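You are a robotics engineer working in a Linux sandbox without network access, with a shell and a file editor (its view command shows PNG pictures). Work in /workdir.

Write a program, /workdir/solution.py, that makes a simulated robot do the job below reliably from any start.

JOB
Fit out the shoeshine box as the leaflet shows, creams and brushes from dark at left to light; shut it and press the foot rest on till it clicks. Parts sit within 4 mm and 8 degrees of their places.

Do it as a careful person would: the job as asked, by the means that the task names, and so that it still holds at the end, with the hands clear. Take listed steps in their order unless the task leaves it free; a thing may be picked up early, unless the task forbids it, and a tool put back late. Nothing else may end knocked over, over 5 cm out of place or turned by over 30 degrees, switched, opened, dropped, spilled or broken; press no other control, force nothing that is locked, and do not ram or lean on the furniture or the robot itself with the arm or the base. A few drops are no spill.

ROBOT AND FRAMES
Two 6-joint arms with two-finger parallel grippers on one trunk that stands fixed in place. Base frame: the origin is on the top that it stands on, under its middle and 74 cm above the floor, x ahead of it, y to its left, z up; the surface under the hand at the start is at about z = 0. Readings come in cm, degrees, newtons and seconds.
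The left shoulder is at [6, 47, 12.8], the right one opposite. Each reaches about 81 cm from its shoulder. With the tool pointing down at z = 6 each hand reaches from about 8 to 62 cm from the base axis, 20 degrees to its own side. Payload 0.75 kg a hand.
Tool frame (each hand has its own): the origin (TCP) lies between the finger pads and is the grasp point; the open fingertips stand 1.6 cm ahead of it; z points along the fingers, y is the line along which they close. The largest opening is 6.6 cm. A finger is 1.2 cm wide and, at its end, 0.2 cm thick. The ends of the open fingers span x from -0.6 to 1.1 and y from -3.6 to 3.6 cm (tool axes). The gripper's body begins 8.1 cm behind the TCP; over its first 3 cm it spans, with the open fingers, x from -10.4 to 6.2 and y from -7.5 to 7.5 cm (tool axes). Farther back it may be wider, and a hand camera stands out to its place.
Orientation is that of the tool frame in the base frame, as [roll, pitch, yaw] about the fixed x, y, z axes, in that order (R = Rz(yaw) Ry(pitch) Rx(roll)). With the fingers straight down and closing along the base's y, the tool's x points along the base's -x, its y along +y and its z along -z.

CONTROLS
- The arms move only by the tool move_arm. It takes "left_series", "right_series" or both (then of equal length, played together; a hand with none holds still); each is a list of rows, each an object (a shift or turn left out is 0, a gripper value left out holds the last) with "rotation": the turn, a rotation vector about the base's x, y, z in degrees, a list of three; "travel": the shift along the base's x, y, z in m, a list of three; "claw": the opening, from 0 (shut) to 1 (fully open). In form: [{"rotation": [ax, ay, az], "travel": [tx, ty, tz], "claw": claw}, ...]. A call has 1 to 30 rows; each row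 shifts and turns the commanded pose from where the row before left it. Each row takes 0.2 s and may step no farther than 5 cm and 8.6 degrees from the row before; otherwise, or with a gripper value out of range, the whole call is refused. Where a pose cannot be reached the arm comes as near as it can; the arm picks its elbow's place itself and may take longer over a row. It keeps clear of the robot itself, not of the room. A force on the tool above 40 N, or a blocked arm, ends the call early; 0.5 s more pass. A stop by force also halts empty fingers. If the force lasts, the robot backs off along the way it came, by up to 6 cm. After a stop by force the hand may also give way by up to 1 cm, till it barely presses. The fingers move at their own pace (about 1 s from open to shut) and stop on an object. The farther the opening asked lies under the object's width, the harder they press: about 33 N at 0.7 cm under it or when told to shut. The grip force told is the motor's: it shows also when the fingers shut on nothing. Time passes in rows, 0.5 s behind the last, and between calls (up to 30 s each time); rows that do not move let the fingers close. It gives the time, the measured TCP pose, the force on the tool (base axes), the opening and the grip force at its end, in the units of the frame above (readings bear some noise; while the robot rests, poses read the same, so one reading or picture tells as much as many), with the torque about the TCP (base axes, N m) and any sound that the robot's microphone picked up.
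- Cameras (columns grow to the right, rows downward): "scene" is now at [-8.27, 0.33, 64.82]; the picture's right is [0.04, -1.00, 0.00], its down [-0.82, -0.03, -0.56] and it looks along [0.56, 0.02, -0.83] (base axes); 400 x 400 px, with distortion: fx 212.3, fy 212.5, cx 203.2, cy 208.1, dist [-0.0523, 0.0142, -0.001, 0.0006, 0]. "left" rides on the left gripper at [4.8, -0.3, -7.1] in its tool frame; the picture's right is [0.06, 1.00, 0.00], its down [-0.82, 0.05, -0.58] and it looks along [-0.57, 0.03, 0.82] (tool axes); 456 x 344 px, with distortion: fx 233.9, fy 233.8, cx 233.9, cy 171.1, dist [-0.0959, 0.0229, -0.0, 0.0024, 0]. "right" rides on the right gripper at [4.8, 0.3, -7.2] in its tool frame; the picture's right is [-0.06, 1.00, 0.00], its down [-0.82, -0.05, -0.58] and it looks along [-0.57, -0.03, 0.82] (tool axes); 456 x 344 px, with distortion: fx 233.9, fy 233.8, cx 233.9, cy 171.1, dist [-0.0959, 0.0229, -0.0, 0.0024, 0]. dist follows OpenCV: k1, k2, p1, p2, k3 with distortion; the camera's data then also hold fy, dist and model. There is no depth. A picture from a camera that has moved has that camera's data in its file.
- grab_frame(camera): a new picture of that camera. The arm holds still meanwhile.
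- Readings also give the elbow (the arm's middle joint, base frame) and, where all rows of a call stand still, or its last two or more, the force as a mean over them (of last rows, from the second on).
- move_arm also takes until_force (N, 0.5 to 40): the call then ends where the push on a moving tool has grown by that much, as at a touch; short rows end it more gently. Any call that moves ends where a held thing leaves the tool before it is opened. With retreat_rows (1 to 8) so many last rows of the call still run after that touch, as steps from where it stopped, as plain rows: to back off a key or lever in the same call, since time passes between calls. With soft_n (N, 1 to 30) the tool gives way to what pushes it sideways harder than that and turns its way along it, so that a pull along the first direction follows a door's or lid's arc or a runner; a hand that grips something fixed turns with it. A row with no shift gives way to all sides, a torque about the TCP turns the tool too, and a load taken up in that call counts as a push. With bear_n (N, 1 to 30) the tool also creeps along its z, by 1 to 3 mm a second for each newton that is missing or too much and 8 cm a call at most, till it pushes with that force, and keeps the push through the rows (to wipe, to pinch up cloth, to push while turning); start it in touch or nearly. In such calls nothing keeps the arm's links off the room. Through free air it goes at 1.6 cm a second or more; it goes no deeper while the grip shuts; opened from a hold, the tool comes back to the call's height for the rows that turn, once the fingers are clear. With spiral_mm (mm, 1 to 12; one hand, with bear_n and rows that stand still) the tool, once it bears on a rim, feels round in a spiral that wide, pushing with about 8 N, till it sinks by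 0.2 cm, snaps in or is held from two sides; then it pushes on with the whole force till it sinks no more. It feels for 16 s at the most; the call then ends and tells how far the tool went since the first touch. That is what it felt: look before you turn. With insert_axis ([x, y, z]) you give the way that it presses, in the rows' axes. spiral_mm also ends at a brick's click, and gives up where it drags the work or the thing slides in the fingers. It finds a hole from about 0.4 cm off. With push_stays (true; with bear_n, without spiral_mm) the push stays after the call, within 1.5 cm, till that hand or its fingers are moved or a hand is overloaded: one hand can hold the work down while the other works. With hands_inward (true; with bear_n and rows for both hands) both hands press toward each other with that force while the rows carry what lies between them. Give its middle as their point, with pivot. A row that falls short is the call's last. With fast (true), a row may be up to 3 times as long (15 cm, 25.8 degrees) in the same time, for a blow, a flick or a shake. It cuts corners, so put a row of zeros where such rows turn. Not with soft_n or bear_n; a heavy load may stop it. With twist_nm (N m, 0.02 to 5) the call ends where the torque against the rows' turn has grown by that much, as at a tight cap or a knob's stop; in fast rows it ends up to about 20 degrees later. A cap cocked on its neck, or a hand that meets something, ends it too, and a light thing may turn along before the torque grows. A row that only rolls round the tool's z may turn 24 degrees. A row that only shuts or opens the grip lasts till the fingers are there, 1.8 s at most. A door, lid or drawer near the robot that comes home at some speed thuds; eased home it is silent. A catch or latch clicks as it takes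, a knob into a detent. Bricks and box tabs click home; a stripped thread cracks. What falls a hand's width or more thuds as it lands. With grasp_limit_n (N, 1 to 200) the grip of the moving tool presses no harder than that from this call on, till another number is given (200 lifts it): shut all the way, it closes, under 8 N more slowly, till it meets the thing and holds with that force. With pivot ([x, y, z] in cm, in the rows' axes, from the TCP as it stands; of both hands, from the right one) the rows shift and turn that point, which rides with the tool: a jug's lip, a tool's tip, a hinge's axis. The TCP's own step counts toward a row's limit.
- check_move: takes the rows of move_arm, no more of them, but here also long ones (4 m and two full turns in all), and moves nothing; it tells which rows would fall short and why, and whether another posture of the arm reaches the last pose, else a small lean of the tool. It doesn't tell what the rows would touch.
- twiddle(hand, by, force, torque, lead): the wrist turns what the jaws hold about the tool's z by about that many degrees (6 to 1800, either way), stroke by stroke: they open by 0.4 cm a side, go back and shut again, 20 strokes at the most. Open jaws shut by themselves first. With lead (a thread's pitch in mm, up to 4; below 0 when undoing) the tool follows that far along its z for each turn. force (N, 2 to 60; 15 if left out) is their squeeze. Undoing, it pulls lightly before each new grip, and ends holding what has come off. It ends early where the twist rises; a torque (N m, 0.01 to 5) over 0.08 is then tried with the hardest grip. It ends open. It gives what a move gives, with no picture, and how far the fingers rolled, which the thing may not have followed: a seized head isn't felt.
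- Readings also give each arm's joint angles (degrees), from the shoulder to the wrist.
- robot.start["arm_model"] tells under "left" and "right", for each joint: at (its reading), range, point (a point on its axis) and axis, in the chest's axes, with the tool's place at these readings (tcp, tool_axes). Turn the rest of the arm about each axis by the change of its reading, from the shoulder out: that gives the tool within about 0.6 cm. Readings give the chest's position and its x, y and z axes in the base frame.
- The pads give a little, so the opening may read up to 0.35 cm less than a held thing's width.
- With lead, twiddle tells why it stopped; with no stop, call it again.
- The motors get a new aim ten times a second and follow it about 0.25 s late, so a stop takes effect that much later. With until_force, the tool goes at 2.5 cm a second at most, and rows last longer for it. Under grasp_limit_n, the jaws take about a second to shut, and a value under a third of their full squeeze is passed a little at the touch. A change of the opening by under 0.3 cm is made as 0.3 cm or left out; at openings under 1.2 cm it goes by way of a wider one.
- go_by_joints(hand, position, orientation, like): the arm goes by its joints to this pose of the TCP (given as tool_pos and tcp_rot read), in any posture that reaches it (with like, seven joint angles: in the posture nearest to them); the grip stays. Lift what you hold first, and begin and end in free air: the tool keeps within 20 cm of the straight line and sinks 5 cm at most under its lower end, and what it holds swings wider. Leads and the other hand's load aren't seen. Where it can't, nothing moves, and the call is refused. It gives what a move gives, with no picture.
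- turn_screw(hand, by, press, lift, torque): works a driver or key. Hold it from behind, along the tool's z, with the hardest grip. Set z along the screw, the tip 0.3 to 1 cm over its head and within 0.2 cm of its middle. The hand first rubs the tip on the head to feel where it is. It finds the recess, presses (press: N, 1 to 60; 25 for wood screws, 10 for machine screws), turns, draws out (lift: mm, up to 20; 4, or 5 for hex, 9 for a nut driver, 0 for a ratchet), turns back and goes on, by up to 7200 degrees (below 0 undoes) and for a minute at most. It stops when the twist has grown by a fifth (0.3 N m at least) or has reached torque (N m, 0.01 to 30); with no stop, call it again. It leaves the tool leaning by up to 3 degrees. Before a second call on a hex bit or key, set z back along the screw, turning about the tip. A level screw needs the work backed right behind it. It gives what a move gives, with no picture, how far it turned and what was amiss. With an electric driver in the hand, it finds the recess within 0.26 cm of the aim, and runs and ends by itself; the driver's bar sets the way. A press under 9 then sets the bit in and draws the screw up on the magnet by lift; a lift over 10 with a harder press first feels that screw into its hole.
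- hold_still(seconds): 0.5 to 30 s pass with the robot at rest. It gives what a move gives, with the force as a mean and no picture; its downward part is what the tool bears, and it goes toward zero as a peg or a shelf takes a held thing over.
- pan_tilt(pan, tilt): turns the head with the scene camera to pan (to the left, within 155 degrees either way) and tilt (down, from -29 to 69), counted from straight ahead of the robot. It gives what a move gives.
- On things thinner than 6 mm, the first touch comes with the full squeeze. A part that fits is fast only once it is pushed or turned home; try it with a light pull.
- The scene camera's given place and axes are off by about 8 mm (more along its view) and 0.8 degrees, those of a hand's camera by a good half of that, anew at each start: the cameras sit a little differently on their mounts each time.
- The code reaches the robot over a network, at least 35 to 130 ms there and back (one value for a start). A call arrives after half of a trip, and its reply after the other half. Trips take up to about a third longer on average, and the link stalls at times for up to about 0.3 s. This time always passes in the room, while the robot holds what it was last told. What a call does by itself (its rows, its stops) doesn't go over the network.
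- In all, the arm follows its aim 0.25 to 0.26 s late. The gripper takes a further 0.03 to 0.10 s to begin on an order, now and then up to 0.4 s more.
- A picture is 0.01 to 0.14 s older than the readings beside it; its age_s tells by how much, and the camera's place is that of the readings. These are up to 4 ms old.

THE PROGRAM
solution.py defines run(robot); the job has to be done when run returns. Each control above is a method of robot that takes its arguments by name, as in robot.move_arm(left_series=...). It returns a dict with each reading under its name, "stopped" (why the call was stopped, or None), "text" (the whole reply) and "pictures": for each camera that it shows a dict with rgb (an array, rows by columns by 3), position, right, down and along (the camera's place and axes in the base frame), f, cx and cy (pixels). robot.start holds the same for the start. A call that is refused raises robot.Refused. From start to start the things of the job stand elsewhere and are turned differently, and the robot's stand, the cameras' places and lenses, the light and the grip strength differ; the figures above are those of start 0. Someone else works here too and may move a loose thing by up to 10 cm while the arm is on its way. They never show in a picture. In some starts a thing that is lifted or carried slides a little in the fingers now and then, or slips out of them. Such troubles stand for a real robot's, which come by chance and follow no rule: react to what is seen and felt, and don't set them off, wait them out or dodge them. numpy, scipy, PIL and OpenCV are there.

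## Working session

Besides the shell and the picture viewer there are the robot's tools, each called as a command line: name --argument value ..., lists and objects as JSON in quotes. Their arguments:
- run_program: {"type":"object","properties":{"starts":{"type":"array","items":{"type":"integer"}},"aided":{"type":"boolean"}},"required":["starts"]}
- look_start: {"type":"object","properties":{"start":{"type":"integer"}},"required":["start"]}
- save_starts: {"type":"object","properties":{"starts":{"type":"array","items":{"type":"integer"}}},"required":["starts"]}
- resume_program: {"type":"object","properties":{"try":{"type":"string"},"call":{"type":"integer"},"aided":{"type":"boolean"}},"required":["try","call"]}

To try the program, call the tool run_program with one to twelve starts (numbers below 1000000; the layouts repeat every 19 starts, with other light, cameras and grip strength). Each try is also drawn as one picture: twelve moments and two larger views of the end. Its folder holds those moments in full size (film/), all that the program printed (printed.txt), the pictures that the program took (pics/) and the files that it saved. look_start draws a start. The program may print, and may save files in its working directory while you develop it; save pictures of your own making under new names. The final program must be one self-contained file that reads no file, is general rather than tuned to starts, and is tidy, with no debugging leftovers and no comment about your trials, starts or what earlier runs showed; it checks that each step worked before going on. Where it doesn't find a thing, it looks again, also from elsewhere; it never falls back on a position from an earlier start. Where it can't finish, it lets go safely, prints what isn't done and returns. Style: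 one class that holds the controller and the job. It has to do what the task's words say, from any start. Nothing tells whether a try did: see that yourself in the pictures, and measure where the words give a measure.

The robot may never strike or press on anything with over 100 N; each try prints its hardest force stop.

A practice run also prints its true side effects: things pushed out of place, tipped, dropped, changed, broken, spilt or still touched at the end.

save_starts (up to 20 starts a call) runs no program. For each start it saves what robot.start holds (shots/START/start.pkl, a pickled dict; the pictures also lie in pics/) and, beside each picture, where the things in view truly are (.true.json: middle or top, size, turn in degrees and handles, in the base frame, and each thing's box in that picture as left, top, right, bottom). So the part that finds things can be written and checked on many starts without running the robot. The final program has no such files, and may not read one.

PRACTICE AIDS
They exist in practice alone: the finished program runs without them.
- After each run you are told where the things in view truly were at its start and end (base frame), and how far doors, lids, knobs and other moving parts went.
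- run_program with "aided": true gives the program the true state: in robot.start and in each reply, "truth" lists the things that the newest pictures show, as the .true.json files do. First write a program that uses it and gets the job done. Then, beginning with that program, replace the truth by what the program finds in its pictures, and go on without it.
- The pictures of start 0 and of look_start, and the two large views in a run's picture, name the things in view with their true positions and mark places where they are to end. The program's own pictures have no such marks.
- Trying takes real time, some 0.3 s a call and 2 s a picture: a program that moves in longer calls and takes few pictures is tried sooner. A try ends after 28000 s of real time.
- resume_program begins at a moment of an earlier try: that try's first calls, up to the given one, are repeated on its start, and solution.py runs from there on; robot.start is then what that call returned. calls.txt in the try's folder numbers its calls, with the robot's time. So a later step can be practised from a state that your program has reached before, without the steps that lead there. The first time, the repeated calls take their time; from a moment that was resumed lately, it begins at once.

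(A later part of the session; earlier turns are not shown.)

```bash
cd /workdir; head -c 14000 runs/012_start0/printed.txt | cut -c1-170
```

```text
  look 5 scene box q0.66 n152 u2 | None None | None
  look 7 left box q0.70 n130 u3 | None None | None
mount 0.5 [-0.18 -0.1  -0.1  -0.23  0.17  0.27] errors [-1.14 -0.26  0.24  2.74 -0.46  0.33 -0.03]
  look 9 left box q0.64 n367 u3 | None None | None
mount 0.54 [-0.19 -0.09 -0.11 -0.21  0.27  0.32] errors [-0.98  0.03 -0.29  2.59 -0.32  0.47  0.2 ]
  look 12 right box q0.70 n102 u1 | None None | None
mount 0.59 [-0.05 -0.22  0.5  -0.36 -0.22  0.14] errors [-0.53 -0.01  0.17  1.35 -0.12  1.2   0.07]
  look 14 right box q0.64 n320 u2 | None None | None
mount 0.6 [-0.04 -0.23  0.49 -0.4  -0.27  0.16] errors [-0.4  -0.18  0.57  1.18 -0.32  1.39 -0.11]
STEP 0 long divider call 15 clock 29.0 cpu 3
 plan right 5.02 p[62.9 -9.3  4.5] z[ 0.08  0.86 -0.5 ] cam[-0.  -0.5 -0.9] [ 20.  64.  38.  62.  62. -88.]
  look 18 right box q0.74 n45 u1 | long divider q0.70 n59 u0 | [62.94 -1.08  0.89  0.04 -0.04 -0.06]
  look 20 right box q0.87 n37 u0 | long divider q0.68 n36 u0 | [62.97 -1.06  0.89 -0.06 -0.05 -0.18]
 holds 23 right width 0.55 miss [ 0.02 -0.   -0.01 -4.37  0.2  -2.26]
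  look 25 right box q0.84 n23 u2 | long divider q0.71 n18 u0 | [63.19 -0.72  3.25 -0.27  0.96 -3.97]
 way 0.86 p[-0.  -8.3  3.7] z[ 0.01  0.87 -0.49] cam[-0.  -0.5 -0.9] -> p[0.  6.5 3.2] z[ 0.   -0.34 -0.94] cam[ 0.   0.9 -0.3] at [41.  9. 15.  4. -9.  7.]
  look 27 right box q0.54 n89 u1 | long divider q0.88 n12 u0 | [ 41.22   7.5   14.31   2.38 -10.11   6.1 ]
  look 30 left box q0.70 n267 u2 | long divider q0.81 n112 u1 | [ 41.15   7.72  14.41   2.53 -10.05   5.89]
  look 32 left box q0.71 n240 u1 | long divider q0.67 n103 u0 | [ 41.11   7.75  14.46   2.61 -10.09   5.83]
 holds 35 left width 0.49 miss [-0.06  0.03 -0.02 -0.08  0.02 -0.25]
  look 37 right box q0.54 n74 u1 | long divider q0.77 n38 u0 | [ 41.02   7.74  14.21   2.6  -10.29   5.83]
 put left [0.  0.  0.1 0.  0.  0. ] p[47.   6.1  4.9] z[-0.01 -0.34 -0.94] cam[ 0.   0.9 -0.3] [-40.  42.  63. -17.  64.  57.]
  look 42 right box q0.66 n306 u1 | long divider q0.78 n176 u5 | [-0.32 -0.09  8.2   3.7  -0.54  0.06]
  look 43 left box q0.68 n240 u0 | long divider q0.50 n34 u1 | [-0.33 -0.08  8.2   3.8  -0.46  0.07]
    glide 44 [ 0.27  0.01  7.88  0.21 -0.15  0.27] F [6.5, -5.6, 1.1] 0.49
    glide 45 [0.03 0.09 7.93 0.11 0.21 0.3 ] F [6.5, -4.5, 0.3] 0.49
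    nudge 46 [0.13 0.09 7.53 0.1  0.11 0.6 ] F [6.4, -4.3, 1.3] 0.49
  look 47 right box q0.67 n305 u1 | long divider q0.79 n177 u1 | [ 0.11  0.09  7.53  0.09 -0.08  0.56]
  look 48 left box q0.69 n243 u2 | long divider q0.46 n35 u1 | [ 0.04  0.1   7.52  0.19 -0.12  0.56]
    nudge 49 [ 0.12  0.13  7.45  0.15 -0.04  0.67] F [3.7, -3.4, -0.2] 0.49
    nudge 50 [ 0.08 -0.05  7.34 -0.05 -0.23  0.63] F [4.9, -3.2, 0.6] 0.49
    nudge 51 [-0.11  0.06  6.76  0.24  0.05  0.67] F [5.8, -4.7, -0.6] 0.49
    nudge 52 [-0.17  0.08  6.74  0.33  0.14  0.63] F [1.4, -0.3, -0.7] 0.49
    nudge 53 [-0.14 -0.01  7.2   0.15  0.06  0.31] F [-1.8, 1.9, -1.3] 0.49
    nudge 54 [-0.17 -0.03  7.3   0.06 -0.03  0.25] F [-1.6, 0.9, -1.3] 0.49
    nudge 55 [-0.17 -0.03  7.32  0.06 -0.12  0.09] F [-2.2, 1.9, -1.9] 0.49
    nudge 56 [ 0.22 -0.26  7.02 -0.81 -1.2  -0.1 ] F [1.6, -0.7, 1.0] 0.49
  look 57 right box q0.66 n296 u1 | long divider q0.80 n180 u1 | [ 0.19 -0.25  7.   -0.8  -1.44 -0.22]
  look 58 left box q0.66 n237 u1 | long divider q0.45 n34 u1 | [ 0.15 -0.2   6.93 -0.59 -1.3  -0.1 ]
    glide 59 [-0.15  0.2   8.69  0.22  0.12 -0.61] F [-4.3, 4.1, -2.4] 0.49
  look 60 right box q0.67 n327 u1 | long divider q0.78 n175 u1 | [-0.16  0.18  8.7   0.14  0.02 -0.61]
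  look 61 left box q0.69 n256 u0 | long divider q0.52 n32 u1 | [-0.19  0.2   8.71  0.25 -0.03 -0.57]
    glide 62 [ 0.32 -0.03  8.82 -0.44 -0.56  0.37] F [1.8, -1.9, 2.0] 0.49
    glide 63 [ 0.   -0.03  7.72 -0.26 -0.02  0.34] F [-0.4, 0.3, 0.4] 0.49
    nudge 64 [-0.03 -0.07  7.75 -0.36  0.07  0.3 ] F [2.3, -1.5, 1.5] 0.49
  look 65 right box q0.67 n309 u1 | long divider q0.78 n176 u1 | [-0.04 -0.09  7.76 -0.41  0.01  0.29]
  look 66 left box q0.70 n249 u2 | long divider q0.51 n32 u1 | [-0.11 -0.1   7.72 -0.36 -0.07  0.32]
    nudge 67 [-0.15 -0.12  7.4  -0.36  0.08 -0.32] F [0.3, -0.7, 0.7] 0.49
    nudge 68 [-0.03 -0.01  7.27 -0.35  0.08 -0.23] F [-0.3, 0.7, 1.3] 0.49
    nudge 69 [-0.11  0.03  5.79 -0.45  0.   -0.42] F [0.3, -0.2, 1.6] 0.49
  look 70 right box q0.68 n304 u1 | long divider q0.83 n199 u0 | [-0.13  0.03  5.81 -0.48 -0.19 -0.51]
  look 71 left box q0.63 n205 u0 | long divider q0.55 n33 u1 | [-0.19  0.06  5.81 -0.36 -0.12 -0.53]
  look 72 right box q0.68 n305 u1 | long divider q0.83 n200 u1 | [-0.18  0.05  5.8  -0.37 -0.22 -0.5 ]
  look 73 left box q0.64 n204 u0 | long divider q0.55 n32 u1 | [-0.17  0.07  5.76 -0.31 -0.13 -0.49]
    glide 74 [-0.15  0.09  5.81 -0.19  0.42 -0.16] F [-4.7, 2.2, -3.4] 0.49
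    glide 75 [ 0.08  0.05  5.41  0.2  -0.31  0.15] F [1.9, -1.0, 0.4] 0.49
    nudge 76 [ 0.01 -0.04  4.98  0.18 -0.41  0.35] F [1.3, 0.0, 1.2] 0.49
  look 77 right box q0.67 n304 u1 | long divider q0.78 n191 u1 | [ 0.01 -0.04  4.96  0.21 -0.44  0.35]
  look 78 left box q0.65 n184 u1 | long divider q0.54 n32 u1 | [-0.06 -0.03  4.94  0.31 -0.55  0.31]
    nudge 79 [-0.04 -0.03  4.58  0.44 -0.34 -0.01] F [1.4, -0.1, 0.7] 0.49
    nudge 80 [ 0.08 -0.04  3.54  0.04 -0.52 -0.03] F [-0.3, 1.0, 2.5] 0.49
  look 81 right box q0.67 n305 u2 | long divider q0.70 n187 u1 | [ 0.08 -0.07  3.63 -0.79 -0.57  0.05]
  look 82 left box q0.61 n150 u1 | long divider q0.53 n30 u1 | [ 0.02 -0.09  3.63 -0.66 -0.6   0.06]
    glide 83 [-0.01 -0.03  6.23  0.07  0.18 -0.19] F [-1.3, 1.1, -2.6] 0.49
  look 84 right box q0.67 n306 u1 | long divider q0.82 n197 u3 | [-0.01 -0.07  6.25 -0.21  0.02 -0.14]
  look 85 left box q0.67 n212 u0 | long divider q0.60 n34 u1 | [-0.06 -0.06  6.27 -0.14 -0.02 -0.12]
    glide 86 [ 0.27  0.06  5.74  0.1  -0.33  0.33] F [2.2, -2.1, 0.8] 0.49
    glide 87 [ 0.1   0.01  5.36 -0.1  -0.15  0.21] F [1.8, -0.6, 0.4] 0.49
    nudge 88 [ 0.04 -0.09  5.16 -0.21 -0.16  0.29] F [0.7, 2.4, 2.4] 0.49
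  look 89 right box q0.68 n305 u1 | long divider q0.83 n196 u1 | [ 0.04 -0.09  5.16 -0.27 -0.22  0.3 ]
  look 90 left box q0.63 n187 u1 | long divider q0.55 n34 u1 | [-0.01 -0.08  5.16 -0.19 -0.35  0.29]
    nudge 91 [-0.07 -0.04  4.67 -0.25 -0.1   0.11] F [0.5, -0.8, 1.8] 0.49
    nudge 92 [-0.18  0.03  4.39 -0.15 -0.01  0.05] F [1.0, -1.3, 0.8] 0.49
    nudge 93 [-0.21  0.06  4.14  0.04  0.18 -0.03] F [-3.3, 1.3, 0.1] 0.49
    nudge 94 [-0.23  0.04  4.1   0.15  0.37 -0.19] F [-5.3, 3.6, -0.8] 0.49
    nudge 95 [-0.08 -0.08  4.16  0.26  0.56 -0.43] F [-5.9, 6.2, -0.1] 0.49
    nudge 96 [-0.06 -0.08  4.18  0.26  0.56 -0.42] F [-4.5, 4.7, -1.1] 0.49
    nudge 97 [ 0.03  0.03  4.19  0.26  0.56 -0.33] F [-1.3, 1.1, -0.3] 0.49
    nudge 98 [ 0.26 -0.08  4.23 -0.33  0.19 -0.2 ] F [0.0, 1.8, 11.4] 0.49
  look 99 right box q0.68 n300 u1 | long divider q0.73 n190 u1 | [ 0.21 -0.09  4.22 -0.38  0.38 -0.45]
  look 100 left box q0.61 n164 u1 | long divider q0.52 n35 u1 | [ 0.16 -0.1   4.22 -0.3   0.39 -0.35]
    glide 101 [-0.32 -0.06  5.64  0.38  0.66 -0.46] F [-0.2, 0.6, -2.8] 0.49
  look 102 right box q0.67 n305 u1 | long divider q0.80 n200 u1 | [-0.35 -0.08  5.63  0.36  0.63 -0.51]
  look 103 left box q0.65 n199 u0 | long divider q0.50 n35 u0 | [-0.44 -0.07  5.64  0.4   0.6  -0.51]
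    glide 104 [-0.   -0.08  5.65  0.08 -0.26 -0.01] F [4.8, -3.7, 0.7] 0.49
    glide 105 [-0.11 -0.09  5.34 -0.32  0.11 -0.02] F [3.2, -2.6, 1.4] 0.49
    nudge 106 [-0.19 -0.07  4.9  -0.32  0.2  -0.09] F [2.2, -2.0, 0.0] 0.49
  look 107 right box q0.67 n299 u1 | long divider q0.76 n195 u1 | [-0.21 -0.07  4.89 -0.32  0.18 -0.12]
  look 108 left box q0.63 n179 u1 | long divider q0.52 n35 u0 | [-0.27 -0.05  4.89 -0.31  0.07 -0.14]
    nudge 109 [-0.2  -0.01  4.69 -0.22  0.28 -0.16] F [-2.8, 2.0, -0.2] 0.49
    nudge 110 [-0.14  0.05  4.47 -0.21  0.38 -0.21] F [-2.5, 2.4, 0.3] 0.49
    nudge 111 [-0.12  0.05  4.31 -0.21  0.47 -0.26] F [-5.9, 3.4, -0.5] 0.49
    nudge 112 [ 0.08  0.02  4.28 -0.21  0.56 -0.28] F [-5.2, 4.2, -0.5] 0.49
    nudge 113 [ 0.11  0.01  4.3  -0.21  0.56 -0.18] F [-6.0, 4.6, -1.2] 0.49
    nudge 114 [ 0.12 -0.    4.31 -0.21  0.56 -0.17] F [-4.1, 2.8, -0.7] 0.49
    nudge 115 [ 0.14 -0.01  4.31 -0.21  0.47 -0.14] F [0.8, 0.5, -0.1] 0.49
    nudge 116 [ 0.21 -0.1   4.11 -0.72  0.17  0.22] F [1.4, 1.0, 9.3] 0.49
  look 117 right box q0.67 n302 u1 | long divider q0.74 n189 u0 | [ 0.22 -0.11  4.09 -0.58  0.14  0.34]
  look 118 left box q0.63 n159 u1 | long divider q0.52 n34 u2 | [ 0.17 -0.08  4.07 -0.42  0.26  0.42]
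    glide 119 [-0.06  0.09  6.05  0.02  0.25  0.21] F [-0.3, 0.4, -2.9] 0.49
  look 120 right box q0.67 n304 u0 | long divider q0.83 n198 u1 | [-0.07  0.07  6.07 -0.03  0.14  0.19]
  look 121 left box q0.65 n210 u1 | long divider q0.59 n34 u1 | [-0.14  0.09  6.17  0.14  0.07  0.12]
    glide 122 [ 0.11 -0.07  6.35 -0.26 -0.6  -0.33] F [-2.9, 3.9, -0.2] 0.49
    glide 123 [ 0.03 -0.01  5.54 -0.18 -0.34 -0.01] F [1.3, -1.1, 1.7] 0.49
    nudge 124 [ 0.06 -0.04  4.87 -0.1  -0.17  0.27] F [1.2, -0.6, 1.2] 0.49
  look 125 right box q0.68 n301 u1 | long divider q0.78 n194 u2 | [ 0.04 -0.04  4.84 -0.09 -0.2   0.21]
  look 126 left box q0.64 n178 u1 | long divider q0.51 n34 u0 | [-0.02 -0.03  4.81 -0.05 -0.34  0.12]
    nudge 127 [ 0.03 -0.03  4.65 -0.11 -0.25  0.15] F [1.8, -1.0, 0.2] 0.49
    nudge 128 [ 0.01 -0.02  3.36 -0.21 -0.51 -0.14] F [1.5, 0.6, 4.0] 0.49
  look 129 right box q0.66 n305 u1 | long divider q0.71 n187 u5 | [ 0.01 -0.09  3.62 -2.36 -0.55 -0.03]
  look 130 left box q0.62 n144 u1 | long divider q0.57 n30 u1 | [-0.07 -0.12  3.63 -2.27 -0.49 -0.14]
    glide 131 [-0.01  0.09  5.96  0.25  0.31 -0.16] F [-3.4, 3.0, -0.3] 0.49
    nudge 132 [ 0.05 -0.11  3.1  -1.26 -0.52 -0.18] F [-7.8, 10.3, 20.7] 0.49
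  look 135 right box q0.61 n364 u0 | long divider q0.17 n129 u3 | [0. 0. 0. 0. 0. 0.]
  look 136 left box q0.63 n277 u1 | long divider q0.50 n114 u29 | [0. 0. 0. 0. 0. 0.]
STEP 1 short divider call 136 clock 143.7 cpu 12
 plan left 7.95 p[38.9 21.1  4.1] z[ 0.34 -0.   -0.94] cam[-0.9  0.  -0.3] [-45.  13. 113.  21.  41. -59.]
  look 139 left box q0.55 n122 u4 | short divider q0.66 n41 u0 | [38.97 21.06  0.92  0.   -0.02 89.79]
  look 141 left box q0.41 n23 u0 | short divider q0.59 n46 u0 | [38.96 21.05  0.93 -0.1  -0.02 89.73]
 holds 146 left width 0.49 miss [-0.15 -0.24 -0.13  0.71 -0.52  0.39]
  look 148 left box q0.40 n119 u1 | short divider q0.46 n27 u0 | [38.83 20.93  4.38  0.07 -0.73 90.46]
 way 5.80 p[-0.   0.1  3. ] z[-0.   -0.32 -0.95] cam[-0.   0.9 -0.3] -> p[ 0.  -3.7  1.6] z[0. 1. 0.] cam[0. 0. 1.] at [ 42.  -7.  15. -12. -18.  -9.]
  look 150 left box q0.52 n153 u2 | short divider q0.72 n25 u0 | [ 42.85  -7.4   15.5  -13.44 -19.    -8.71]
  look 153 right box q0.61 n222 u5 | short divider q0.57 n14 u1 | [ 42.89  -7.44  15.29 -13.37 -18.78  -8.32]
  look 155 right box q0.55 n213 u2 | short divider q0.33 n10 u0 | [ 42.88  -7.52  15.23 -13.32 -18.79  -8.41]
 holds 158 right width 0.49 miss [ 0.09 -0.04 -0.01  0.26  0.35  0.03]
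  look 160 left box q0.57 n150 u1 | short divider q0.76 n32 u1 | [ 42.83  -7.37  15.18 -13.51 -19.02  -8.27]
 way 3.11 p[ 0.  -3.7  1.6] z[ 0.  1. -0.] cam[0. 0. 1.] -> p[0.  3.7 2.2] z[ 0.   -0.98  0.17] cam[ 0.  -0.2 -1. ] at [ 42.  -8.  16.   7. -24. -12.]
  look 163 right box q0.51 n21 u1 | short divider q0.69 n16 u1 | [ 41.53  -8.39  16.25   8.17 -23.41 -11.48]
  look 166 left box None | short divider q0.51 n12 u5 | [ 41.37  -8.32  16.07   8.17 -22.57 -10.9 ]
  look 168 left box None | short divider None | [ 41.37  -8.33  16.04   8.17 -22.57 -10.9 ]
 holds 174 left width 0.49 miss [-0.12 -0.03 -0.   -0.26 -0.1   0.37]
  look 176 right box q0.60 n131 u2 | short divider None | [ 41.48  -8.35  16.19   8.19 -22.15 -11.28]
 way 0.36 p[0.  3.7 2. ] z[-0.   -0.99  0.17] cam[-0.  -0.2 -1. ] -> p[0.  0.2 3.1] z[ 0.    0.17 -0.98] cam[-0.  -1.  -0.2] at [ 49. -10.  15.   4.  -9.   7.]
  look 179 left box None | short divider q0.84 n23 u0 | [ 48.51 -10.45  15.37   4.97  -9.32   6.87]
  look 182 right box q0.67 n227 u1 | short divider q0.81 n30 u0 | [ 48.53 -10.61  15.4    4.71  -9.59   6.76]
  look 184 right box q0.65 n224 u1 | short divider q0.63 n33 u0 | [ 48.52 -10.61  15.42   4.61  -9.6    6.71]
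 holds 188 right width 0.49 miss [ 0.07 -0.05  0.1  -0.11  0.68  0.02]
  look 190 left box None | short divider q0.74 n16 u1 | [ 48.48 -10.75  15.25   3.45  -9.42   7.38]
 put right [  0.    0.    0.1   0.    0.  180. ] p[43.2 -4.5  5. ] z[ 0.2  -0.01 -0.98] cam[-1.   0.  -0.2] [ 52.  43.  59. -10.  72.  55.]
  look 195 left box q0.63 n293 u1 | short divider q0.56 n35 u1 | [   0.35   -0.15    9.05    2.27   -1.78 -178.97]
  look 196 right box q0.53 n205 u4 | short divider q0.53 n32 u1 | [   0.18   -0.11    9.02    1.77   -1.98 -179.84]
    glide 197 [   0.02    0.13    5.56    0.43    0.08 -179.87] F [0.6, -0.4, 1.2] 0.49
    glide 198 [  0.02  -0.13   5.16  -0.29   0.55 179.99] F [-1.2, -1.4, 0.1] 0.49
    nudge 199 [  0.04  -0.15   5.15  -0.43   0.53 179.42] F [0.9, 0.1, 0.8] 0.49
  look 200 left box q0.64 n264 u0 | short divider q0.67 n44 u1 | [  0.03  -0.17   5.18  -0.23   0.89 179.32]
  look 201 right box q0.66 n113 u2 | short divider q0.54 n33 u0 | [  0.    -0.12   5.15  -0.14   1.22 179.23]
    nudge 202 [ -0.01  -0.16   4.72  -0.11   1.35 179.19] F [0.7, 0.8, 0.7] 0.49
    nudge 203 [ -0.07  -0.05   4.4    0.05   1.04 179.16] F [1.0, -1.4, 0.0] 0.49
    nudge 204 [ -0.07  -0.03   4.39   0.05   1.04 179.16] F [0.3, -0.5, 0.4] 0.49
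    nudge 205 [ -0.05   0.04   4.35   0.2    1.05 179.24] F [-1.6, -3.7, 0.0] 0.49
    nudge 206 [ -0.06   0.04   4.35   0.35   1.05 179.22] F [-1.0, -2.2, 0.5] 0.49
    nudge 207 [ -0.09   0.04   4.37   0.51   1.05 179.2 ] F [-3.4, -5.4, 0.6] 0.49
    nudge 208 [ -0.    -0.01   4.42   0.51   0.89 179.11] F [-4.5, -6.1, 0.2] 0.49
    nudge 209 [  0.17  -0.18   3.94  -0.28   1.98 179.28] F [0.7, -0.1, 10.3] 0.49
  look 210 left box q0.62 n249 u1 | short divider q0
```

```bash
cd /workdir && ls -la src dev runs | head -100 && wc -l src/*.py
```

```text
dev:
total 244
drwxr-xr-x 2 agent agent  4096 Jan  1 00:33 .
drwxr-xr-x 9 agent agent  4096 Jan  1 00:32 ..
-rw-r--r-- 1 agent agent  1186 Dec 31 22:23 V.txt
-rw-r--r-- 1 agent agent 63093 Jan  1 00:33 _all.py
-rw-r--r-- 1 agent agent  1381 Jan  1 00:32 dry.py
-rw-r--r-- 1 agent agent  1719 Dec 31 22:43 e1.py
-rw-r--r-- 1 agent agent  1310 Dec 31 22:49 exp_head.py
-rw-r--r-- 1 agent agent  1118 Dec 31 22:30 f1.py
-rw-r--r-- 1 agent agent  1328 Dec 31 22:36 f2.py
-rw-r--r-- 1 agent agent   687 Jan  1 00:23 f3.py
-rw-r--r-- 1 agent agent  2894 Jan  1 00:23 f4.py
-rw-r--r-- 1 agent agent  1559 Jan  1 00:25 f5.py
-rw-r--r-- 1 agent agent  1006 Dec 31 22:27 g1.py
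-rw-r--r-- 1 agent agent  3421 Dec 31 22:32 g2.py
-rw-r--r-- 1 agent agent  3093 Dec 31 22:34 g3.pkl
-rw-r--r-- 1 agent agent  5259 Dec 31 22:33 g3.py
-rw-r--r-- 1 agent agent  3459 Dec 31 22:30 head.py
-rw-r--r-- 1 agent agent   468 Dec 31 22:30 j1.py
-rw-r--r-- 1 agent agent  1754 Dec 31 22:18 kin.py
-rw-r--r-- 1 agent agent  1018 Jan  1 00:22 l1.py
-rw-r--r-- 1 agent agent   730 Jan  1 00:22 l2.py
-rw-r--r-- 1 agent agent  1155 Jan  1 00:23 l3.py
-rw-r--r-- 1 agent agent  1398 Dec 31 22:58 lib.py
-rw-r--r-- 1 agent agent   899 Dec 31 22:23 mont.py
-rw-r--r-- 1 agent agent  1577 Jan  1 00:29 p1.py
-rw-r--r-- 1 agent agent  1156 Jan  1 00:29 p2.py
-rw-r--r-- 1 agent agent  1326 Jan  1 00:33 p3.py
-rw-r--r-- 1 agent agent  1181 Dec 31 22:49 plot.py
-rw-r--r-- 1 agent agent  1313 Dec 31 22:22 rect.py
-rw-r--r-- 1 agent agent   756 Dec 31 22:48 s1.py
-rw-r--r-- 1 agent agent  1168 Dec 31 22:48 s2.py
-rw-r--r-- 1 agent agent   403 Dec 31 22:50 s3.py
-rw-r--r-- 1 agent agent   668 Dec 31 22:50 s4.py
-rw-r--r-- 1 agent agent   741 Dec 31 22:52 s5.py
-rw-r--r-- 1 agent agent   567 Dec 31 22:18 t1.py
-rw-r--r-- 1 agent agent   812 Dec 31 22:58 t2.py
-rw-r--r-- 1 agent agent   663 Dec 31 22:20 v2.py
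-rw-r--r-- 1 agent agent  1036 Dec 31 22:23 v3.py
-rw-r--r-- 1 agent agent   356 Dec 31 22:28 v4.py
-rw-r--r-- 1 agent agent  1754 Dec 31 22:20 view.py
-rw-r--r-- 1 agent agent  9204 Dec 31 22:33 vis.py
-rw-r--r-- 1 agent agent   345 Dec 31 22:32 z1.py
-rw-r--r-- 1 agent agent   744 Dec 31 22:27 zoom.py

runs:
total 76
drwxr-xr-x 19 agent agent 4096 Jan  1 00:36 .
drwxr-xr-x  9 agent agent 4096 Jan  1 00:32 ..
drwxr-xr-x  3 agent agent 4096 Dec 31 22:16 002_start1
drwxr-xr-x  4 agent agent 4096 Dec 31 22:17 003_start0
drwxr-xr-x  4 agent agent 4096 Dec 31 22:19 004_start0
drwxr-xr-x  4 agent agent 4096 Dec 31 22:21 005_start0
drwxr-xr-x  4 agent agent 4096 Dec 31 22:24 006_start0
drwxr-xr-x  4 agent agent 4096 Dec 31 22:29 007_start0
drwxr-xr-x  4 agent agent 4096 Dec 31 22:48 008_start0
drwxr-xr-x  4 agent agent 4096 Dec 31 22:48 008_start1
drwxr-xr-x  4 agent agent 4096 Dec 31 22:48 008_start2
drwxr-xr-x  4 agent agent 4096 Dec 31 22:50 009_start0
drwxr-xr-x  4 agent agent 4096 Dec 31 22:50 009_start1
drwxr-xr-x  4 agent agent 4096 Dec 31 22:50 009_start2
drwxr-xr-x  4 agent agent 4096 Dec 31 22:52 010_start3
drwxr-xr-x  4 agent agent 4096 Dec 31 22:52 010_start4
drwxr-xr-x  4 agent agent 4096 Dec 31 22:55 011_start2
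drwxr-xr-x  4 agent agent 4096 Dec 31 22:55 011_start5
drwxr-xr-x  4 agent agent 4096 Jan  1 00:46 012_start0

src:
total 88
drwxr-xr-x 2 agent agent  4096 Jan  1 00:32 .
drwxr-xr-x 9 agent agent  4096 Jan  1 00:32 ..
-rw-r--r-- 1 agent agent  4486 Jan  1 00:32 a_geo.py
-rw-r--r-- 1 agent agent 10561 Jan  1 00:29 b_model.py
-rw-r--r-- 1 agent agent 11833 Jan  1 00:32 c_vision.py
-rw-r--r-- 1 agent agent 11924 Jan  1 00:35 e_plan.py
-rw-r--r-- 1 agent agent 24776 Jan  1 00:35 f_job.py
-rw-r--r-- 1 agent agent  5538 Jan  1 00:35 z_dev.py
  125 src/a_geo.py
  233 src/b_model.py
  242 src/c_vision.py
  235 src/e_plan.py
  486 src/f_job.py
   85 src/z_dev.py
 1406 total
```

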